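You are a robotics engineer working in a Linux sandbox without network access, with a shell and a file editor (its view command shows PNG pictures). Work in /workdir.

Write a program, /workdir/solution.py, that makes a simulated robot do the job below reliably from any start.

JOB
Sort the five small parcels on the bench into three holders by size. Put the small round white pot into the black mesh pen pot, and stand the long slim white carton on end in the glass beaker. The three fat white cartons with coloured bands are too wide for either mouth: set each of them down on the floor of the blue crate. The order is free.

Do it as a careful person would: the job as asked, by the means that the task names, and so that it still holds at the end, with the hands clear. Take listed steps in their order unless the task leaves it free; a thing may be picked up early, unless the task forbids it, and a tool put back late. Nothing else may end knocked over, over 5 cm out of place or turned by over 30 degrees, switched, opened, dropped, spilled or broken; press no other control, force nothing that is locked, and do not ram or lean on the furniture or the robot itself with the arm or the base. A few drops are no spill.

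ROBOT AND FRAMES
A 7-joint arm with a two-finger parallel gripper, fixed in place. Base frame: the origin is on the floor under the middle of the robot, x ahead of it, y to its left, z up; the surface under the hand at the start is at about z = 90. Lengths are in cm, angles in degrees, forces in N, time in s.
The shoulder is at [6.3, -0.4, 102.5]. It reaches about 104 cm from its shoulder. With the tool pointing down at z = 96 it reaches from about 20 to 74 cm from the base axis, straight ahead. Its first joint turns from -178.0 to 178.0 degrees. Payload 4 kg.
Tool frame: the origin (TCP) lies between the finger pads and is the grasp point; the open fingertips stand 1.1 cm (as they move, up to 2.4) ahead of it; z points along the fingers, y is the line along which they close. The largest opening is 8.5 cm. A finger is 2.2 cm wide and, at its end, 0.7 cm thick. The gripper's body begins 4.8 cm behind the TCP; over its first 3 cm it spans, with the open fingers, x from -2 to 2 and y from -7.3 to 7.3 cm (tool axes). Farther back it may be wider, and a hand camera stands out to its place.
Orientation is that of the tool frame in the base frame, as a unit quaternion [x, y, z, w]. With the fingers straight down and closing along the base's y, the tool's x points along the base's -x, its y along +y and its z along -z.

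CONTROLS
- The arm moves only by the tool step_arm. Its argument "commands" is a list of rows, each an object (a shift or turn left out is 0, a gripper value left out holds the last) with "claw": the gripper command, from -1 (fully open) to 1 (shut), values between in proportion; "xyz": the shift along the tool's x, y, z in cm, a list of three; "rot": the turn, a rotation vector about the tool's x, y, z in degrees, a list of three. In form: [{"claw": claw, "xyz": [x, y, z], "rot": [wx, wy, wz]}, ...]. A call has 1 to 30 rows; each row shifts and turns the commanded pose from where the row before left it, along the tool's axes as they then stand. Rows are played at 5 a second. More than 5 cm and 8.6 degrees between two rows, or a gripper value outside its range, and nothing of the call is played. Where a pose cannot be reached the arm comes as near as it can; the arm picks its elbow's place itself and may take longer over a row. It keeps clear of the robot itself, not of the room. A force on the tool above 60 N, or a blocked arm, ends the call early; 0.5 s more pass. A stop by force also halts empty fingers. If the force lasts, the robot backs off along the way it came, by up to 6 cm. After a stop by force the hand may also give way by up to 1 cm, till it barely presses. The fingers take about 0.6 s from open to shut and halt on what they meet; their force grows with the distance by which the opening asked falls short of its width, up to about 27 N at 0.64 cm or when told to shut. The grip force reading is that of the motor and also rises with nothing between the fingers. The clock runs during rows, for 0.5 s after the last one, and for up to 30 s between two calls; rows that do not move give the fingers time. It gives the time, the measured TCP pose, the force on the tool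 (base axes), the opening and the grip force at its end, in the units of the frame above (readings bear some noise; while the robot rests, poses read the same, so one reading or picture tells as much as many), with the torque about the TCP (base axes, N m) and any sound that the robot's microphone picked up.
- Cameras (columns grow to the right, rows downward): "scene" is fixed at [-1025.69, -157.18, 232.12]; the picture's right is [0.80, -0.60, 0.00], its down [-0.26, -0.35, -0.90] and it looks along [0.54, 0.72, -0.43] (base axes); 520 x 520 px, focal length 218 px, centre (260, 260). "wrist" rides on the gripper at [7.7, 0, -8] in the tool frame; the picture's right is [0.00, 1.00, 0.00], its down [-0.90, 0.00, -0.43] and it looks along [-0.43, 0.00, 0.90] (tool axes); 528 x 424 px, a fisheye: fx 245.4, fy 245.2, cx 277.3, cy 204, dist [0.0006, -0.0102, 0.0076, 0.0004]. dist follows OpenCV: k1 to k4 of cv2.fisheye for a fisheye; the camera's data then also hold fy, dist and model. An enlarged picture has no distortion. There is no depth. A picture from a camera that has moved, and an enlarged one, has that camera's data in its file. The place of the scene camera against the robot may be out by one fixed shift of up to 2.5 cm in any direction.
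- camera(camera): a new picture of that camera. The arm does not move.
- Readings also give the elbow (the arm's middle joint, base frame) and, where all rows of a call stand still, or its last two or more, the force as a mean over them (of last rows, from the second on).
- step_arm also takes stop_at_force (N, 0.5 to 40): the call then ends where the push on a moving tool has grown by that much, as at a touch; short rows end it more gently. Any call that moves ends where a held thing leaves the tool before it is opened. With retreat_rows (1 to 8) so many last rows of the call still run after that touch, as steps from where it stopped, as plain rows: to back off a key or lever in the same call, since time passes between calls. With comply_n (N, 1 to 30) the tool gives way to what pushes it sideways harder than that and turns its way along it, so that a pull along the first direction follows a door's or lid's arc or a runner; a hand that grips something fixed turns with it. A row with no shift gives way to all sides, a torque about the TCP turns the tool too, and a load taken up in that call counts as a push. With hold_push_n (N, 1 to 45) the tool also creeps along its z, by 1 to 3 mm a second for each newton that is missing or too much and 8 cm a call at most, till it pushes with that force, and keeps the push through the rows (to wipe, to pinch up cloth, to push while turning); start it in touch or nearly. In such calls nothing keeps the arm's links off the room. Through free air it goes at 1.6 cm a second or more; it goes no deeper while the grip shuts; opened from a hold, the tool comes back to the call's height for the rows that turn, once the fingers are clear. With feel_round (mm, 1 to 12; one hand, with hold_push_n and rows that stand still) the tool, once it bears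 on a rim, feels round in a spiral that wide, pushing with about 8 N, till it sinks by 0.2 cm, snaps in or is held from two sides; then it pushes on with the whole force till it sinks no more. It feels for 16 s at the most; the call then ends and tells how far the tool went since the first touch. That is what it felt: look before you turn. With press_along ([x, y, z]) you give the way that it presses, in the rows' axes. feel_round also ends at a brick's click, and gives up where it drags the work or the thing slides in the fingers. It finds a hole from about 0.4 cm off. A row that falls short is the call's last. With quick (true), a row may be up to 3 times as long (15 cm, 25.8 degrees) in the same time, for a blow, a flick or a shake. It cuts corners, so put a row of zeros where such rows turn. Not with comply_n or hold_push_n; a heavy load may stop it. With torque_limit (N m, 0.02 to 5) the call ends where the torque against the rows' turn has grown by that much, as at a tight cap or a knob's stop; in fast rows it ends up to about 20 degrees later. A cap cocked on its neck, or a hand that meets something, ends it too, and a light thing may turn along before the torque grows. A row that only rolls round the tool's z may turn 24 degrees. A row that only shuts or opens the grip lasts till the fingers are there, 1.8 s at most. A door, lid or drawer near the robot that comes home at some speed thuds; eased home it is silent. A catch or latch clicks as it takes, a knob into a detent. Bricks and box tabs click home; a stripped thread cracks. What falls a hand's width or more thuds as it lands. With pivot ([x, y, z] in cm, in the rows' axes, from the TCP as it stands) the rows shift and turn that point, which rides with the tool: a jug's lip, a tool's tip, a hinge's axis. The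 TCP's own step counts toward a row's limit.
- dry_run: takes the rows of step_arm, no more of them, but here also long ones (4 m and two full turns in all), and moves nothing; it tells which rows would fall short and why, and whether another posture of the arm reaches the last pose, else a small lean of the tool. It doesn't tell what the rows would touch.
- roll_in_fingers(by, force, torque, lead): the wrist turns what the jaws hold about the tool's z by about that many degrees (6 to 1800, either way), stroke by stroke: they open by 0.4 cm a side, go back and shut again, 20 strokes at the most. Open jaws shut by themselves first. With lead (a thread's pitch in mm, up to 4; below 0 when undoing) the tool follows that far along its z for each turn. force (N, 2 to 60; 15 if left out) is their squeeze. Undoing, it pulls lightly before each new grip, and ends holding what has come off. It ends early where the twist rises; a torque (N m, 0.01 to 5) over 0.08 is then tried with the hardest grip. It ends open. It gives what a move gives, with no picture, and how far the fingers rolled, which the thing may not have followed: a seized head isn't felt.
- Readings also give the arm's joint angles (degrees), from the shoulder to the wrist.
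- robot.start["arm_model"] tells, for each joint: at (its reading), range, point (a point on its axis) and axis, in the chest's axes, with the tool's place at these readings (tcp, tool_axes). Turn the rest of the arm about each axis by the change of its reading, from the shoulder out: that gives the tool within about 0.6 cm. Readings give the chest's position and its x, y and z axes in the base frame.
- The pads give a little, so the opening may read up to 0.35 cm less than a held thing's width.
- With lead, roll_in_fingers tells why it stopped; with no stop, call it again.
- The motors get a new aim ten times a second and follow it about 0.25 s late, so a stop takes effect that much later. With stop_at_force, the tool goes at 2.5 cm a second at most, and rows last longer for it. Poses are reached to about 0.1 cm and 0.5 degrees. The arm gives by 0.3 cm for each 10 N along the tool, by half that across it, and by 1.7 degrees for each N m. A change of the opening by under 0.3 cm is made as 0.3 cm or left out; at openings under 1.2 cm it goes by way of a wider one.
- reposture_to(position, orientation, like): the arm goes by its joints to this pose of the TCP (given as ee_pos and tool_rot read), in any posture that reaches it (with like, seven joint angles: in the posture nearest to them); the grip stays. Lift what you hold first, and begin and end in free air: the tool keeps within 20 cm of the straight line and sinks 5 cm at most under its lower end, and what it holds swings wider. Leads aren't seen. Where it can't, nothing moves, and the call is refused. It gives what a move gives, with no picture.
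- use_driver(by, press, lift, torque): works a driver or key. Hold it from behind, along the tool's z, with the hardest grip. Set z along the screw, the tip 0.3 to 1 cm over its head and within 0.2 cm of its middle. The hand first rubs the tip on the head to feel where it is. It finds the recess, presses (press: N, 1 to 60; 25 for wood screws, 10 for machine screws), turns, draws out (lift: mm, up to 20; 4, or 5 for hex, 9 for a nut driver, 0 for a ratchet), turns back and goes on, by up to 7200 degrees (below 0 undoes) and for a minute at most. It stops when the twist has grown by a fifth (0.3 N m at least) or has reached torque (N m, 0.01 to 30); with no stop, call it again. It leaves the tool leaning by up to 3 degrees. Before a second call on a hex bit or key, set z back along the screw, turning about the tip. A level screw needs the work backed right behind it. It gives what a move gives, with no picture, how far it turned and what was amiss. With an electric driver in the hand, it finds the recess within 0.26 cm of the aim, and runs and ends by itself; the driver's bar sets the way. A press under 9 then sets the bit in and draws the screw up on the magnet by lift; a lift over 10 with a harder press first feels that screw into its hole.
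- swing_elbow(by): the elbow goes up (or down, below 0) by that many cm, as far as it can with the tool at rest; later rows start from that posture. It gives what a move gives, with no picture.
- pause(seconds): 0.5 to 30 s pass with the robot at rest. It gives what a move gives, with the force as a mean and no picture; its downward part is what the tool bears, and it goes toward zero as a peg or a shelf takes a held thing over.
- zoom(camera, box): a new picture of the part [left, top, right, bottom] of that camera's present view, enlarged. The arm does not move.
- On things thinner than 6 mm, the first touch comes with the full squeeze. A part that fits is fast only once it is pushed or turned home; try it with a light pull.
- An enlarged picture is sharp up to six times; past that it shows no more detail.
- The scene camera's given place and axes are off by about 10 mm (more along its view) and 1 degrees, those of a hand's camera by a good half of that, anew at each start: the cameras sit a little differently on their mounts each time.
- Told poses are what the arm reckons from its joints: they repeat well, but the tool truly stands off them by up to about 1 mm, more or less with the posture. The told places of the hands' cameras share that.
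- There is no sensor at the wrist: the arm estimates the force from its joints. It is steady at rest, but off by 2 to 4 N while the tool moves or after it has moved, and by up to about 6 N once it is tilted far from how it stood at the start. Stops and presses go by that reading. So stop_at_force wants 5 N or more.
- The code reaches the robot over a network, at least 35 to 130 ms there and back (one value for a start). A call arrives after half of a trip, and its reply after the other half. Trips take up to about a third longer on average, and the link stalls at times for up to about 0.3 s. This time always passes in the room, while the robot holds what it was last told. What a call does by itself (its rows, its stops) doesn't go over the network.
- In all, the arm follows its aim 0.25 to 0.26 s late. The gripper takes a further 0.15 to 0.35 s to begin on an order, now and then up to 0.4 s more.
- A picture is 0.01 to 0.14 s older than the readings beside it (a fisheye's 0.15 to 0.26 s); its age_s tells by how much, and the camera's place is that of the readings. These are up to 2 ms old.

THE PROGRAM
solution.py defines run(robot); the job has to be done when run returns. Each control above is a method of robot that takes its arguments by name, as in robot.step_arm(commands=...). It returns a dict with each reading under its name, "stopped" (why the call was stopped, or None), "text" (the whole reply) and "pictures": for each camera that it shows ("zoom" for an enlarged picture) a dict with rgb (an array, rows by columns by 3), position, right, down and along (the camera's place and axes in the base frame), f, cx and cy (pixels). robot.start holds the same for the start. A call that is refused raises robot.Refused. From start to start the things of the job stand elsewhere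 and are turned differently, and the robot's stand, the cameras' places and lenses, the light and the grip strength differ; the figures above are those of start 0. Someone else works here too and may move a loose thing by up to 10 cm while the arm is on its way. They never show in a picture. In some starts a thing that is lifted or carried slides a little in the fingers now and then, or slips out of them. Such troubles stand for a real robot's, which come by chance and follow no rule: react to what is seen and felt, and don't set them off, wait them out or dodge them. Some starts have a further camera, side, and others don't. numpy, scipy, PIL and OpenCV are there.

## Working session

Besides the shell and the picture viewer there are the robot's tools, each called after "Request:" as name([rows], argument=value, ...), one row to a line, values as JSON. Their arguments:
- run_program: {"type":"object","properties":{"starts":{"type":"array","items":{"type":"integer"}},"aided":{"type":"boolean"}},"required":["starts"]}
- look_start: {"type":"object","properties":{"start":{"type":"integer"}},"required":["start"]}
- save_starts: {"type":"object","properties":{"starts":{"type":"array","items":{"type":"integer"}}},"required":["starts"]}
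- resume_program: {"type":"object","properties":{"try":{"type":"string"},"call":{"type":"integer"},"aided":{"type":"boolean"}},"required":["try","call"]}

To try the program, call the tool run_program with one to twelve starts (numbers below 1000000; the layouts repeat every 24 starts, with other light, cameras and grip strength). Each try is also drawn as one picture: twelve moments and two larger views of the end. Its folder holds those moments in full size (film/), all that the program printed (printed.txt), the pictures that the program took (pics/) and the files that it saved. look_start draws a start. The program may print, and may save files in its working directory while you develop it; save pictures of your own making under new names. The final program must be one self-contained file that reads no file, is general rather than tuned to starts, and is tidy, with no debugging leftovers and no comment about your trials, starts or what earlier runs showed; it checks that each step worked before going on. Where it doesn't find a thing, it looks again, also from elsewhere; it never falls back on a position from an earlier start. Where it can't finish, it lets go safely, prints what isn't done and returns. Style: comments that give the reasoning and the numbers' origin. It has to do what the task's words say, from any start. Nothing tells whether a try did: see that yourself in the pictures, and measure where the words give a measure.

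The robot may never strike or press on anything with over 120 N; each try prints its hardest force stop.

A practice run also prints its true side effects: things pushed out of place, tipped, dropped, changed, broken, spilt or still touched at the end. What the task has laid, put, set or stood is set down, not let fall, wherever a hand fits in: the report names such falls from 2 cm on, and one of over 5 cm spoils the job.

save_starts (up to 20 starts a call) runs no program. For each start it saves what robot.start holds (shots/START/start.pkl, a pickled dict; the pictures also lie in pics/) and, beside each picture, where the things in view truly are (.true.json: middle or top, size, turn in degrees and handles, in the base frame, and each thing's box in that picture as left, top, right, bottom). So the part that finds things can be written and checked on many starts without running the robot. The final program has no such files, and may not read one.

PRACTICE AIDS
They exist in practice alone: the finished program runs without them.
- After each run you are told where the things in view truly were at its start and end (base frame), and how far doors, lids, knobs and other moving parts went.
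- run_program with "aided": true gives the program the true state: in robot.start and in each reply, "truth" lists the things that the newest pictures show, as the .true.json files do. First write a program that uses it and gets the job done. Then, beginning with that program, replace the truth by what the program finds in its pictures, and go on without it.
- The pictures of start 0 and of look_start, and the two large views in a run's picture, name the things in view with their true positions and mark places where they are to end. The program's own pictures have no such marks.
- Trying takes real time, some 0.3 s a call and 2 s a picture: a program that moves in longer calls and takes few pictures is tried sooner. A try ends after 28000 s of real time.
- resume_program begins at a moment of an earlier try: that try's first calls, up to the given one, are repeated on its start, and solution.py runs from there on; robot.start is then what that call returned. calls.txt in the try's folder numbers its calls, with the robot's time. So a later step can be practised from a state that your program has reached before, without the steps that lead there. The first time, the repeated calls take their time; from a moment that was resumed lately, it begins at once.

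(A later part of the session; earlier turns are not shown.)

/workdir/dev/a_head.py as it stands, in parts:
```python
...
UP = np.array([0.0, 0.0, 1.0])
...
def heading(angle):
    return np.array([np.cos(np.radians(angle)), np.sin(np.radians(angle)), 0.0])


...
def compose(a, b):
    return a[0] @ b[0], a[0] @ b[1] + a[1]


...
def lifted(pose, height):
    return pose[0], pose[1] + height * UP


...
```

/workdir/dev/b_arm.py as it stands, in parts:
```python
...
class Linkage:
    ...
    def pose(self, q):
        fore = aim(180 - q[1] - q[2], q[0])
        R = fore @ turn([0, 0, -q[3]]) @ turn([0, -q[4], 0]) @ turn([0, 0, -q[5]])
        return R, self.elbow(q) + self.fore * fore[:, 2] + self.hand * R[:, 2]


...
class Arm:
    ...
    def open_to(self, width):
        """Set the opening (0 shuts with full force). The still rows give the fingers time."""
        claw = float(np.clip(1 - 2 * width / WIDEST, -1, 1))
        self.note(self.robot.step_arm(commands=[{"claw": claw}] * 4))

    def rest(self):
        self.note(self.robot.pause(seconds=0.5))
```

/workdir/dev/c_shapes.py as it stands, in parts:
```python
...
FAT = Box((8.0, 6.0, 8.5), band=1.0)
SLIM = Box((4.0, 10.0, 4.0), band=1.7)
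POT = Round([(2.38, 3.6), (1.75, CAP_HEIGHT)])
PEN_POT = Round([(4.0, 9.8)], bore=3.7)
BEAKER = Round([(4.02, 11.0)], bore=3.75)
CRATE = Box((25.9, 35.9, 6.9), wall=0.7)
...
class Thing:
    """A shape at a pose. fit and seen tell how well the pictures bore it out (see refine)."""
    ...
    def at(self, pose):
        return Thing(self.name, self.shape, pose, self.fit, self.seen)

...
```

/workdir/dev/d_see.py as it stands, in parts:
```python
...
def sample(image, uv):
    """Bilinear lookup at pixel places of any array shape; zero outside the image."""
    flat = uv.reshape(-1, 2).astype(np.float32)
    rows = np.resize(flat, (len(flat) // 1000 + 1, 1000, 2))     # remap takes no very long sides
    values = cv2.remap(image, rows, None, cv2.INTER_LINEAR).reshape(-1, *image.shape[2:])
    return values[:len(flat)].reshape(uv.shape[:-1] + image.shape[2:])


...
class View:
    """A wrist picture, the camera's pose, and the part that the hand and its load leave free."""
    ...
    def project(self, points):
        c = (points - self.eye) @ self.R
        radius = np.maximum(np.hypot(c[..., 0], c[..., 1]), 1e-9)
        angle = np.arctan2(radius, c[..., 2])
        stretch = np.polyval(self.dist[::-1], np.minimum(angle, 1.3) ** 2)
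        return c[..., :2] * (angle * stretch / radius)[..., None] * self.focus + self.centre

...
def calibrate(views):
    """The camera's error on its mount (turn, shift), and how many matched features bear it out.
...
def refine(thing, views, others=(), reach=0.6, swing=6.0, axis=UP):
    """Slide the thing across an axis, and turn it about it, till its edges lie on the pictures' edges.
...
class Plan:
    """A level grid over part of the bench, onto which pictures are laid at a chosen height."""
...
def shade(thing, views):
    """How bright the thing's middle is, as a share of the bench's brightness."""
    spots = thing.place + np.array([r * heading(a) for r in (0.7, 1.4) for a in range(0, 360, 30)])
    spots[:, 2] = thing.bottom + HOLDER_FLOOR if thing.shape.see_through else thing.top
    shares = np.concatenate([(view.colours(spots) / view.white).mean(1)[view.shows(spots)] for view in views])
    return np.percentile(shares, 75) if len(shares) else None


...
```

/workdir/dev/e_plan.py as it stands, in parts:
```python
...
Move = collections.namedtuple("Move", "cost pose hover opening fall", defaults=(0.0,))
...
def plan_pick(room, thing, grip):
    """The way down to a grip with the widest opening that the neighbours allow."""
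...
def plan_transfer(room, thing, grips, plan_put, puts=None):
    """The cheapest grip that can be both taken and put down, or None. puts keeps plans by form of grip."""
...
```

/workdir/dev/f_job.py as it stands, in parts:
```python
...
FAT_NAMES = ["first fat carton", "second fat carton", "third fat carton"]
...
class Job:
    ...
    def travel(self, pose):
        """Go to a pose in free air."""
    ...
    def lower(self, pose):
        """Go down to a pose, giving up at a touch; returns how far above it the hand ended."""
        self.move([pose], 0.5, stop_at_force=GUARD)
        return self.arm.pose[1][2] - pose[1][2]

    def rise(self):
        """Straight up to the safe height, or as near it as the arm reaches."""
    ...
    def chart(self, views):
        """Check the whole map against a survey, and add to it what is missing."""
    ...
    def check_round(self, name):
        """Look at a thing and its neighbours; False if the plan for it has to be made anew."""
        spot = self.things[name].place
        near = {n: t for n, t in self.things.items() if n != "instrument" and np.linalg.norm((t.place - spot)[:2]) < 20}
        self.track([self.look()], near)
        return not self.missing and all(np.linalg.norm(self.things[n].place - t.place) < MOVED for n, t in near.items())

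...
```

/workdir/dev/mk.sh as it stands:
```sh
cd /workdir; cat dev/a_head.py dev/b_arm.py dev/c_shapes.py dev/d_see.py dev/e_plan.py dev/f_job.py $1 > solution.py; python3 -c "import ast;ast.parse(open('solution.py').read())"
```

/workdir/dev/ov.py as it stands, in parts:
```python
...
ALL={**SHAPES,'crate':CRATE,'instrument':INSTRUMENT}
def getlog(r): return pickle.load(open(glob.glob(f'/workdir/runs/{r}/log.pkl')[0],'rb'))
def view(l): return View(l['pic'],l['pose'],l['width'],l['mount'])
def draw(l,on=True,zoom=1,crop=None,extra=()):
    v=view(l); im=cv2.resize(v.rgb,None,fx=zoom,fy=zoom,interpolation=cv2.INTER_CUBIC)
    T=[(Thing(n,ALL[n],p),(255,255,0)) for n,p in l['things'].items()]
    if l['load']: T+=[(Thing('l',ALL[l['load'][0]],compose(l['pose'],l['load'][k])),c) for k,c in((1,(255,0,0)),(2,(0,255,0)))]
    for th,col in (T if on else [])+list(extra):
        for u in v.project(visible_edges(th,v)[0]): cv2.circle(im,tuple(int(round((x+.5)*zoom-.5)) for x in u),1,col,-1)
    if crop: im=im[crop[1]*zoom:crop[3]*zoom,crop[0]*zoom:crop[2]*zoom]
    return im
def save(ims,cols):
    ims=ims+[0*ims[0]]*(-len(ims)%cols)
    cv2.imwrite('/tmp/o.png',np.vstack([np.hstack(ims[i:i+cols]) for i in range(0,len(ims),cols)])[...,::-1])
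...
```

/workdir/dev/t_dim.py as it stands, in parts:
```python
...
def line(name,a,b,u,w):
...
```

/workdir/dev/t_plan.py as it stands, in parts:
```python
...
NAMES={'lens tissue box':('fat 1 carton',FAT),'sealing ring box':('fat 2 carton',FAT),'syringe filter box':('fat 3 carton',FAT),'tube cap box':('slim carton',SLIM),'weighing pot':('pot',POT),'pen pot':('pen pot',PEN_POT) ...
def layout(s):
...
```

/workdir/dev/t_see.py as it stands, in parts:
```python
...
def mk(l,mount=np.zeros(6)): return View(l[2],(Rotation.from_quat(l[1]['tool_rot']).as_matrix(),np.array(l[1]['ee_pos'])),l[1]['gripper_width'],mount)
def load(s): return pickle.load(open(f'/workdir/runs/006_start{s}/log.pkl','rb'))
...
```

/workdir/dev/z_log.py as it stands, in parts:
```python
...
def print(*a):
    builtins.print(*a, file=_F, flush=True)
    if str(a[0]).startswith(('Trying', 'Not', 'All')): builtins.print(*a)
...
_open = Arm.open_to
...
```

```bash
cd /workdir && export OMP_NUM_THREADS=1 OPENBLAS_NUM_THREADS=1 && grep -E "look" runs/010_start0/trace.txt | tail -8 | cut -c1-60; grep -E "look" runs/010_start2/trace.txt | tail -3 | cut -c1-60; python3 - <<'E'
exec(open('dev/ov.py').read().split("if __name__")[0])
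a=getlog('010_start0'); b=getlog('010_start2')
c=(140,40,410,330)
save([draw(a[-5],True,2,c),draw(a[-4],True,2,c),draw(a[-2],True,2,c),draw(a[27],False,2,c),draw(a[28],False,2,c),draw(b[-3],True,2,c)],3)
E
```

```text
  look 34 t=219 at [ 82.58   9.45 106.47] j [ 8. 52.  8. 25.
  look 35 t=228 at [ 65.21 -21.56 104.56] j [ 7. 46. 17. 55.
  look 36 t=233 at [ 65.07 -21.46  97.4 ] j [ 8. 49. 16. 63.
  look 37 t=242 at [ 65.03 -21.71 105.61] j [ 6. 46. 16. 54.
  look 38 t=251 at [ 93.79 -16.53 112.53] j [ -9.  57.  13. 
  look 39 t=254 at [ 86.51 -16.27 112.62] j [ -8.  43.  12. 
  look 40 t=256 at [ 86.31 -16.36 112.62] j [ -8.  40.  10. 
  look 41 t=267 at [ 85.85 -16.13 106.08] j [ -8.  50.  13. 
  look 64 t=363 at [ 33.14  -9.69 104.51] j [-29.  21.  28. 
  look 65 t=369 at [ 30.89   2.06 115.46] j [  4. -27.   0. 
  look 66 t=372 at [ 28.79 -10.11 115.52] j [ -8. -28.   6. 
```

View /tmp/o.png

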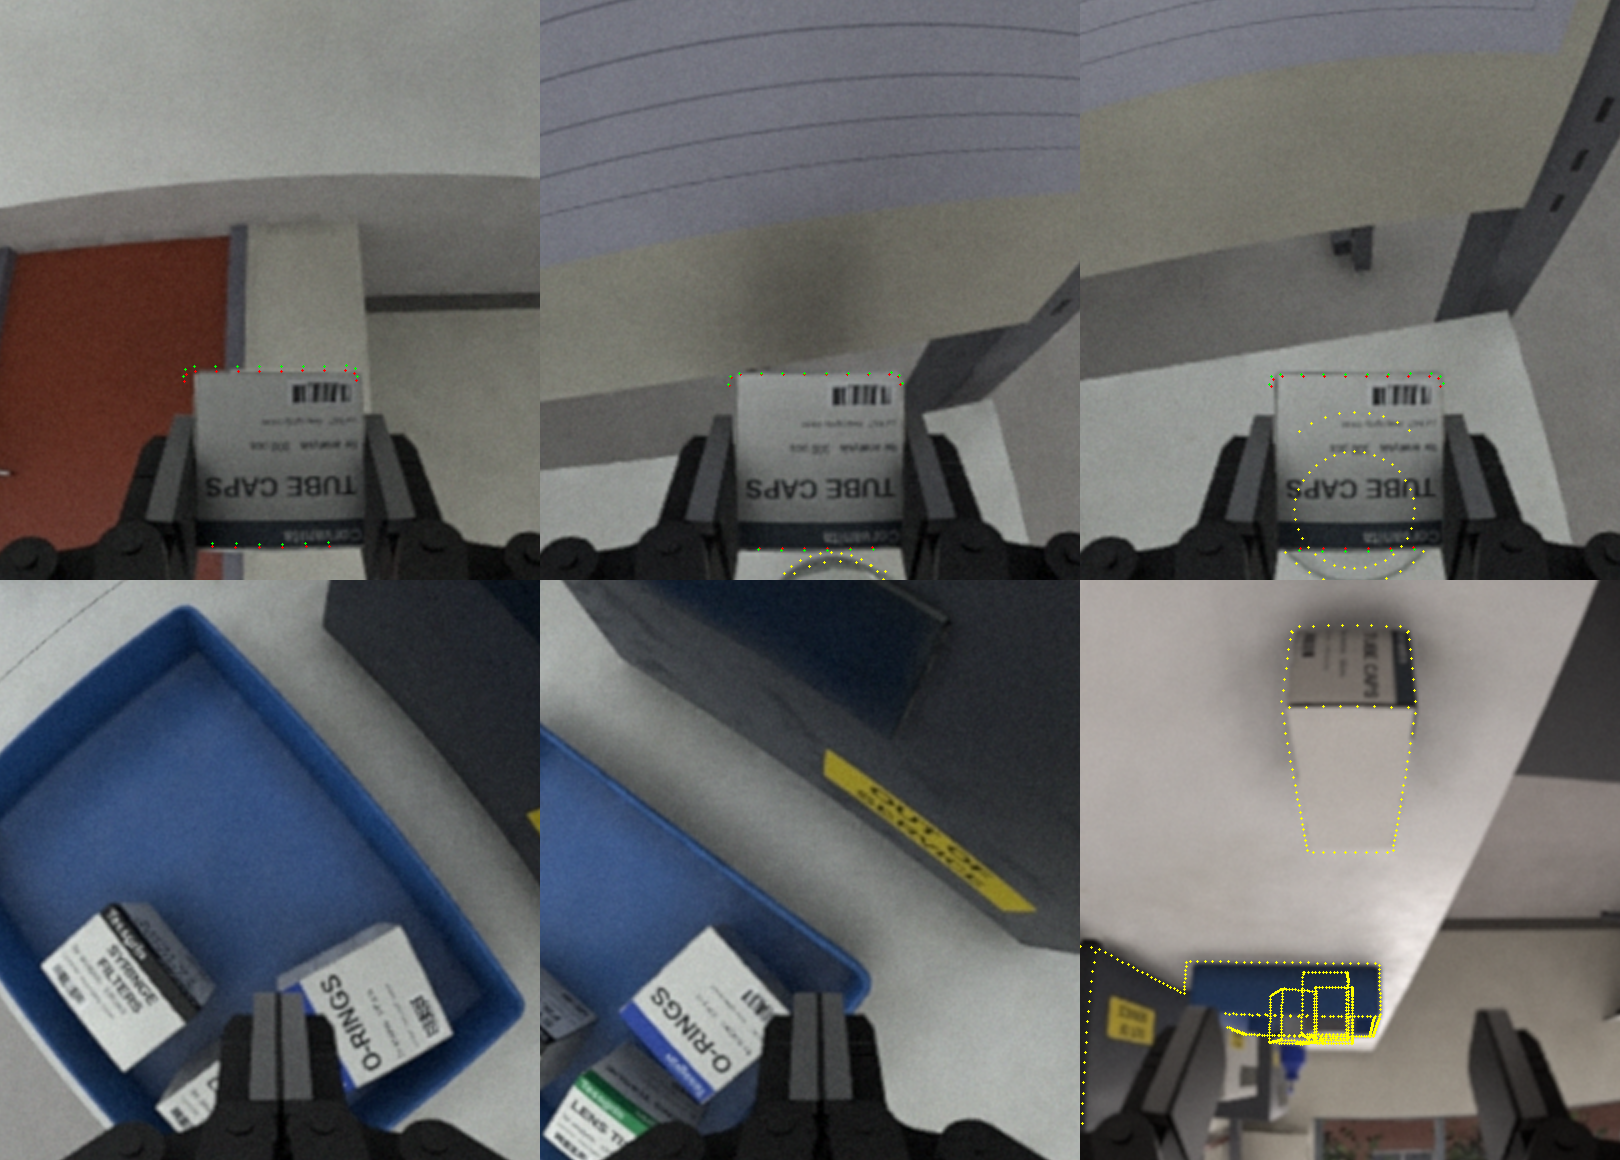

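```bash
cd /workdir && cat dev/z_log.py > /tmp/z.py && cat >> /tmp/z.py <<'E'

def _run(robot):
    job = Job(robot); job.chart(job.calibrate()); arm = job.arm
    for name in FAT_NAMES + ['slim carton', 'pot']:
        t = job.things[name]
        grips = {FAT: level_grips, SLIM: slim_grips, POT: pot_grips}[t.shape](t)
        tr = plan_transfer(job.room, t, grips, lambda *a: Move(0, None, None, 0))
        if not tr: continue
        arm.open_to(tr.pick.opening); job.travel(tr.pick.hover); job.check_round(name)
        pick = plan_pick(job.room, job.things[name], tr.grip)
        if not pick: continue
        job.lower(lifted(pick.pose, 5)); job.lower(pick.pose)
        out = []
        for d in (0.0, 0.1, 0.2, 0.3, 0.4, 0.5, 0.6):
            _open(arm, tr.grip.width - d); a = arm.width, arm.reply['finger_force']
            arm.rest(); out.append(f'{d}: {a[0]}/{a[1]} {arm.width}/{arm.reply["finger_force"]}' + ('CRACK' if 'crack' in arm.reply['text'] else ''))
            _open(arm, tr.grip.width + .8)
        print('PROBE', name, [k for k, v in _TRUTH.items() if np.linalg.norm(np.array(v['centre']) - t.place) < 1], ' | '.join(out))
        job.rise()
E
sh dev/mk.sh /tmp/z.py
```

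```text
(no output)
```

Request:
run_program(starts=[1,0], aided=true)

```text
start 1: the program ran to its end; ended at 269 s after 163 calls; force stops 0; side effects: none; picture: runs/011_start1/film.png
truly, at the start (base frame, cm): weighing pot middle [78.4, -16.1, 92.6], turned 179.0 degrees; pen pot middle [77.7, 15.3, 94.9], turned -132.0 degrees; tube cap box middle [39.3, 0.9, 92.0], turned -87.0 degrees; beaker middle [50.0, -14.8, 95.5], turned -58.0 degrees; sealing ring box middle [50.9, 13.9, 94.2], turned 62.0 degrees; incoming sample crate top [43.5, 40.0, 90.5], turned 0.0 degrees; lens tissue box middle [36.6, 12.5, 94.2], turned -93.0 degrees; syringe filter box middle [38.0, -16.4, 94.2], turned 31.0 degrees
truly, at the end (base frame, cm): weighing pot middle [78.4, -16.2, 92.7], turned 179.0 degrees; pen pot middle [77.7, 15.3, 94.9], turned -132.0 degrees; tube cap box middle [39.3, 0.8, 92.0], turned -87.0 degrees; beaker middle [50.0, -14.8, 95.5], turned -58.0 degrees; sealing ring box middle [51.0, 13.8, 94.2], turned 62.0 degrees; incoming sample crate top [43.5, 40.0, 90.5], turned 0.0 degrees; lens tissue box middle [36.7, 12.5, 94.2], turned -93.0 degrees; syringe filter box middle [38.0, -16.5, 94.2], turned 30.0 degrees; laminated log sheet middle [110.9, -11.5, 128.0], turned -90.0 degrees

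start 0: the program ran to its end; ended at 277 s after 162 calls; force stops 0; side effects: none; picture: runs/011_start0/film.png
truly, at the start (base frame, cm): weighing pot middle [65.0, -3.0, 92.6], turned -158.0 degrees; pen pot middle [86.1, 10.0, 94.9], turned 65.0 degrees; tube cap box middle [64.6, -26.4, 92.0], turned 175.0 degrees; lab stand middle [-1007.2, 0.6, 115.0], turned -41.0 degrees; sealing ring box middle [43.3, 6.7, 94.2], turned -128.0 degrees; incoming sample crate top [38.0, 47.0, 90.5], turned 0.0 degrees; lens tissue box middle [31.5, 20.2, 94.2], turned -127.0 degrees; syringe filter box middle [26.0, -10.1, 94.2], turned 150.0 degrees; incoming sample crate middle [38.0, 47.0, 93.5], turned -90.0 degrees; spare detector middle [76.9, 40.0, 105.0], turned -90.0 degrees
truly, at the end (base frame, cm): weighing pot middle [65.0, -3.0, 92.7], turned -158.0 degrees; pen pot middle [86.1, 10.0, 94.9], turned 65.0 degrees; tube cap box middle [64.7, -26.5, 92.0], turned 175.0 degrees; beaker middle [87.6, -16.5, 95.5], turned 99.0 degrees; lab stand middle [-1007.2, 0.6, 115.0], turned -41.0 degrees; sealing ring box middle [43.4, 6.6, 94.2], turned -127.0 degrees; incoming sample crate top [38.0, 47.0, 90.5], turned 0.0 degrees; lens tissue box middle [31.7, 20.1, 94.2], turned -127.0 degrees; syringe filter box middle [26.0, -10.1, 94.2], turned 150.0 degrees; spare detector middle [76.9, 40.0, 105.0], turned -90.0 degrees; laminated log sheet middle [100.9, -16.5, 128.0], turned -90.0 degrees
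```

```bash
cd /workdir && grep -hE "PROBE|SOUND" runs/011_start1/trace.txt runs/011_start0/trace.txt
```

```text
PROBE first fat carton ['lens tissue box'] 0.0: 6.0/0.1 6.0/0.0 | 0.1: 6.0/1.8 6.0/1.5 | 0.2: 5.96/5.7 5.96/6.3 | 0.3: 5.96/7.4 5.96/6.4 | 0.4: 5.91/13.3 5.91/13.2 | 0.5: 5.89/16.7 5.89/16.7 | 0.6: 5.89/20.1 5.89/20.7
PROBE second fat carton ['syringe filter box'] 0.0: 6.0/0.1 6.0/0.3 | 0.1: 6.0/2.5 6.0/3.1 | 0.2: 6.0/18.1 6.0/18.1 | 0.3: 6.0/16.9 6.0/17.5 | 0.4: 6.0/17.5 6.0/17.5 | 0.5: 6.0/21.8 6.0/20.9 | 0.6: 6.0/21.7 6.0/21.5
PROBE third fat carton ['sealing ring box'] 0.0: 6.0/0.0 6.0/0.1 | 0.1: 6.0/1.6 6.0/1.8 | 0.2: 5.96/5.5 5.96/5.8 | 0.3: 5.96/6.5 5.96/6.9 | 0.4: 5.91/13.2 5.91/13.3 | 0.5: 5.89/16.1 5.89/16.9 | 0.6: 5.89/20.0 5.89/20.2
PROBE slim carton ['tube cap box'] 0.0: 4.0/0.2 4.0/0.3 | 0.1: 4.0/1.6 4.0/2.0 | 0.2: 3.96/5.4 3.96/5.7 | 0.3: 3.96/10.3 3.96/9.7 | 0.4: 3.91/13.7 3.91/13.8 | 0.5: 3.91/16.7 3.91/17.0 | 0.6: 3.91/20.0 3.91/20.5
PROBE pot ['weighing pot'] 0.0: 3.52/0.8 3.52/0.5 | 0.1: 3.52/2.9 3.52/3.0 | 0.2: 3.52/17.5 3.52/16.9 | 0.3: 3.52/16.5 3.52/16.9 | 0.4: 3.52/17.1 3.52/17.6 | 0.5: 3.52/20.9 3.52/20.9 | 0.6: 3.52/24.5 3.52/24.5
PROBE first fat carton ['sealing ring box'] 0.0: 6.03/0.2 6.03/0.7 | 0.1: 5.99/1.2 5.99/1.7 | 0.2: 5.96/4.1 5.96/4.6 | 0.3: 5.96/6.7 5.96/7.1 | 0.4: 5.92/9.6 5.92/9.8 | 0.5: 5.92/13.1 5.92/12.6 | 0.6: 5.88/16.0 5.88/16.0
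PROBE second fat carton ['lens tissue box'] 0.0: 6.03/0.1 6.03/0.1 | 0.1: 5.99/1.4 5.99/1.4 | 0.2: 5.96/4.1 5.96/3.9 | 0.3: 5.92/7.0 5.92/6.8 | 0.4: 5.92/10.0 5.92/10.0 | 0.5: 5.92/12.6 5.92/12.6 | 0.6: 5.88/15.6 5.88/16.2
PROBE third fat carton ['syringe filter box'] 0.0: 6.03/0.1 6.03/0.0 | 0.1: 5.99/1.5 5.99/1.9 | 0.2: 5.99/15.6 5.99/15.4 | 0.3: 5.99/18.0 5.99/18.1 | 0.4: 5.99/17.6 5.99/17.5 | 0.5: 5.99/16.5 5.99/16.6 | 0.6: 5.99/20.4 5.99/20.8
PROBE slim carton ['tube cap box'] 0.0: 4.0/0.0 4.0/0.0 | 0.1: 4.0/1.7 4.0/1.0 | 0.2: 4.0/4.9 4.0/4.7 | 0.3: 3.96/6.7 3.96/6.4 | 0.4: 3.96/9.9 3.96/9.8 | 0.5: 3.96/14.8 3.96/14.9 | 0.6: 3.92/17.5 3.92/17.0
PROBE pot ['weighing pot'] 0.0: 3.55/0.1 3.55/0.0 | 0.1: 3.55/26.0 3.55/25.7 | 0.2: 3.55/15.6 3.55/15.9 | 0.3: 3.55/17.3 3.55/17.6 | 0.4: 3.55/17.3 3.55/17.7 | 0.5: 3.55/17.7 3.55/18.2 | 0.6: 3.55/20.5 3.55/21.5
```

```bash
cd /workdir && export OMP_NUM_THREADS=1 OPENBLAS_NUM_THREADS=1 && python3 - <<'E'
exec(open('dev/ov.py').read().split("if __name__")[0])
b=getlog('010_start2'); l=b[64]; v=view(l)
t=refine(Thing('s',SLIM,l['things']['slim carton']),[v]); print(t.fit,t.seen,shade(t,[v]),v.white)
# fits of all mapped things in all views, by kind, against truth-checked places
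import collections
TN = {'lens tissue box': FAT, 'sealing ring box': FAT, 'syringe filter box': FAT, 'tube cap box': SLIM, 'weighing pot': POT, 'pen pot': PEN_POT, 'beaker': BEAKER, 'incoming sample crate': CRATE}
S=collections.defaultdict(list); Z=collections.defaultdict(list); rng=np.random.default_rng(0)
for r in('010_start0','010_start2','010_start3'):
    for l in getlog(r)[7::2]:
        T={n:Thing(n,ALL[n],p) for n,p in l['things'].items()}
        ld=l['load'] and Thing('l',ALL[l['load'][0]],compose(l['pose'],l['load'][1]))
        v=View(l['pic'],l['pose'],l['width'],l['mount'],ld)
        for n,t in T.items():
            if n=='instrument' or np.linalg.norm((t.place-l['pose'][1])[:2])>25: continue
            if min([np.linalg.norm(t.place-x['centre']) for k,x in l['truth'].items() if TN.get(k) is t.shape]+[9])>1: continue
            O=[o for o in T.values() if o is not t]; f=refine(t,[v],O)
            if f.seen>.4: S[n.split()[-2] if 'carton' in n else n].append(f.fit)
            g=refine(t.at((t.pose[0],t.place+rng.uniform(3,10)*heading(rng.uniform(0,360)))),[v],O)
            if g.seen>.4: Z[n.split()[-2] if 'carton' in n else n].append(g.fit)
for k in S: print(k,len(S[k]),'true',np.percentile(S[k],[0,5,25,50]),'false',np.percentile(Z[k],[50,90,100]))
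E
```

```text
0.45921792790988486 1.0 1.0349864136708298 [174.49 168.33 163.68]
fat 30 true [0.57 0.63 0.74 0.8 ] false [0.13 0.31 0.47]
crate 10 true [0.68 0.7  0.77 0.81] false [0.28 0.39 0.59]
pot 15 true [0.45 0.45 0.49 0.59] false [0.04 0.1  0.15]
slim 12 true [0.45 0.57 0.75 0.83] false [0.09 0.2  0.26]
beaker 16 true [0.44 0.46 0.64 0.68] false [0.08 0.15 0.16]
pen pot 12 true [0.68 0.68 0.75 0.82] false [0.04 0.15 0.21]
```

```bash
cd /workdir && export OMP_NUM_THREADS=1 OPENBLAS_NUM_THREADS=1 && python3 - <<'E'
import json,glob,pickle,collections,numpy as np
exec(open('dev/t_plan.py').read().split("if __name__")[0])
D=collections.defaultdict(list)
for s in range(24):
    W=layout(s); th={}
    for f in glob.glob(f'/workdir/shots/{s}/pics/*.true.json'):
        for t in json.load(open(f))['things']:
            if 'centre' in t: th[t['name']]=t
    if s<12: th.update(pickle.load(open(f'/workdir/runs/006_start{s+24}/log.pkl','rb'))[-1][3])
    for k,t in th.items():
        if k not in NAMES and t['centre'][0]>-50: D[k].append((s,np.round(np.array(t['centre'][:2])-W['crate'].place[:2]).tolist(),np.round(np.array(t['centre'][:2])-W['instrument'].place[:2]).tolist(),t['size'],t['foot_top_z']))
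for k,v in D.items(): print(k,len(v),v[0][3:],'rel crate',sorted([x[1] for x in v],key=lambda p:np.hypot(*p))[:4],'rel inst',v[0][2])
E
```

```text
Traceback (most recent call last):
  File "<stdin>", line 11, in <module>
KeyError: 'size'
```

```bash
cd /workdir && export OMP_NUM_THREADS=1 OPENBLAS_NUM_THREADS=1 && python3 - <<'E'
import json,glob,pickle,collections,numpy as np
exec(open('dev/t_plan.py').read().split("if __name__")[0])
D=collections.defaultdict(list)
for s in range(24):
    W=layout(s); th={}
    for f in glob.glob(f'/workdir/shots/{s}/pics/*.true.json'):
        for t in json.load(open(f))['things']:
            if 'centre' in t: th[t['name']]=t
    if s<12: th.update(pickle.load(open(f'/workdir/runs/006_start{s+24}/log.pkl','rb'))[-1][3])
    for k,t in th.items():
        if k not in NAMES and t['centre'][0]>-50: D[k].append((s,np.round(np.array(t['centre'][:2])-W['crate'].place[:2]).tolist(),np.round(np.array(t['centre'][:2])-W['instrument'].place[:2]).tolist(),t.get('size'),t.get('foot_top_z')))
for k,v in D.items(): print(k,len(v),v[0][3:],'rel crate',sorted([x[1] for x in v],key=lambda p:np.hypot(*p))[:3],'rel inst',v[0][2])
E
```

```text
incoming sample crate 16 ([36.0, 26.0, 7.0], [90.0, 97.0]) rel crate [[0.0, 0.0], [0.0, 0.0], [0.0, 0.0]] rel inst [-39.0, 7.0]
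spare detector 10 ([40.0, 36.3, 30.0], [90.0, 120.0]) rel crate [[33.0, 5.0], [36.0, 5.0], [39.0, 1.0]] rel inst [0.0, 0.0]
laminated log sheet 12 ([21.5, 30.0, 0.1], [113.0, 143.0]) rel crate [[57.0, -52.0], [63.0, -45.0], [63.0, -46.0]] rel inst [24.0, -56.0]
third bench unit top drawer 2 (None, None) rel crate [[2.0, -15.0], [10.0, -15.0]] rel inst [-34.0, -20.0]
```

```bash
cd /workdir && export OMP_NUM_THREADS=1 OPENBLAS_NUM_THREADS=1 && python3 - <<'E'
exec(open('/workdir/dev/t_see.py').read().split("if __name__")[0])
ims=[]
for s in range(24,36):
    log=load(s); v=[mk(l) for l in log if l[0]=='B'][0]
    P=Plan((10,-10),(100,130),0.35); im=sample(v.rgb,v.project(P.points+90*UP))
    c=log[-1][3]['incoming sample crate']['centre']
    for dy in (18,28,38): cv2.line(im,(0,int((c[1]+dy+10)/.35)),(30,int((c[1]+dy+10)/.35)),(255,0,0),1)
    ims.append(im[::-1])
cv2.imwrite('/tmp/o.png',np.vstack([np.hstack(ims[:6]),np.hstack(ims[6:])])[...,::-1])
E
```

```text
(no output)
```

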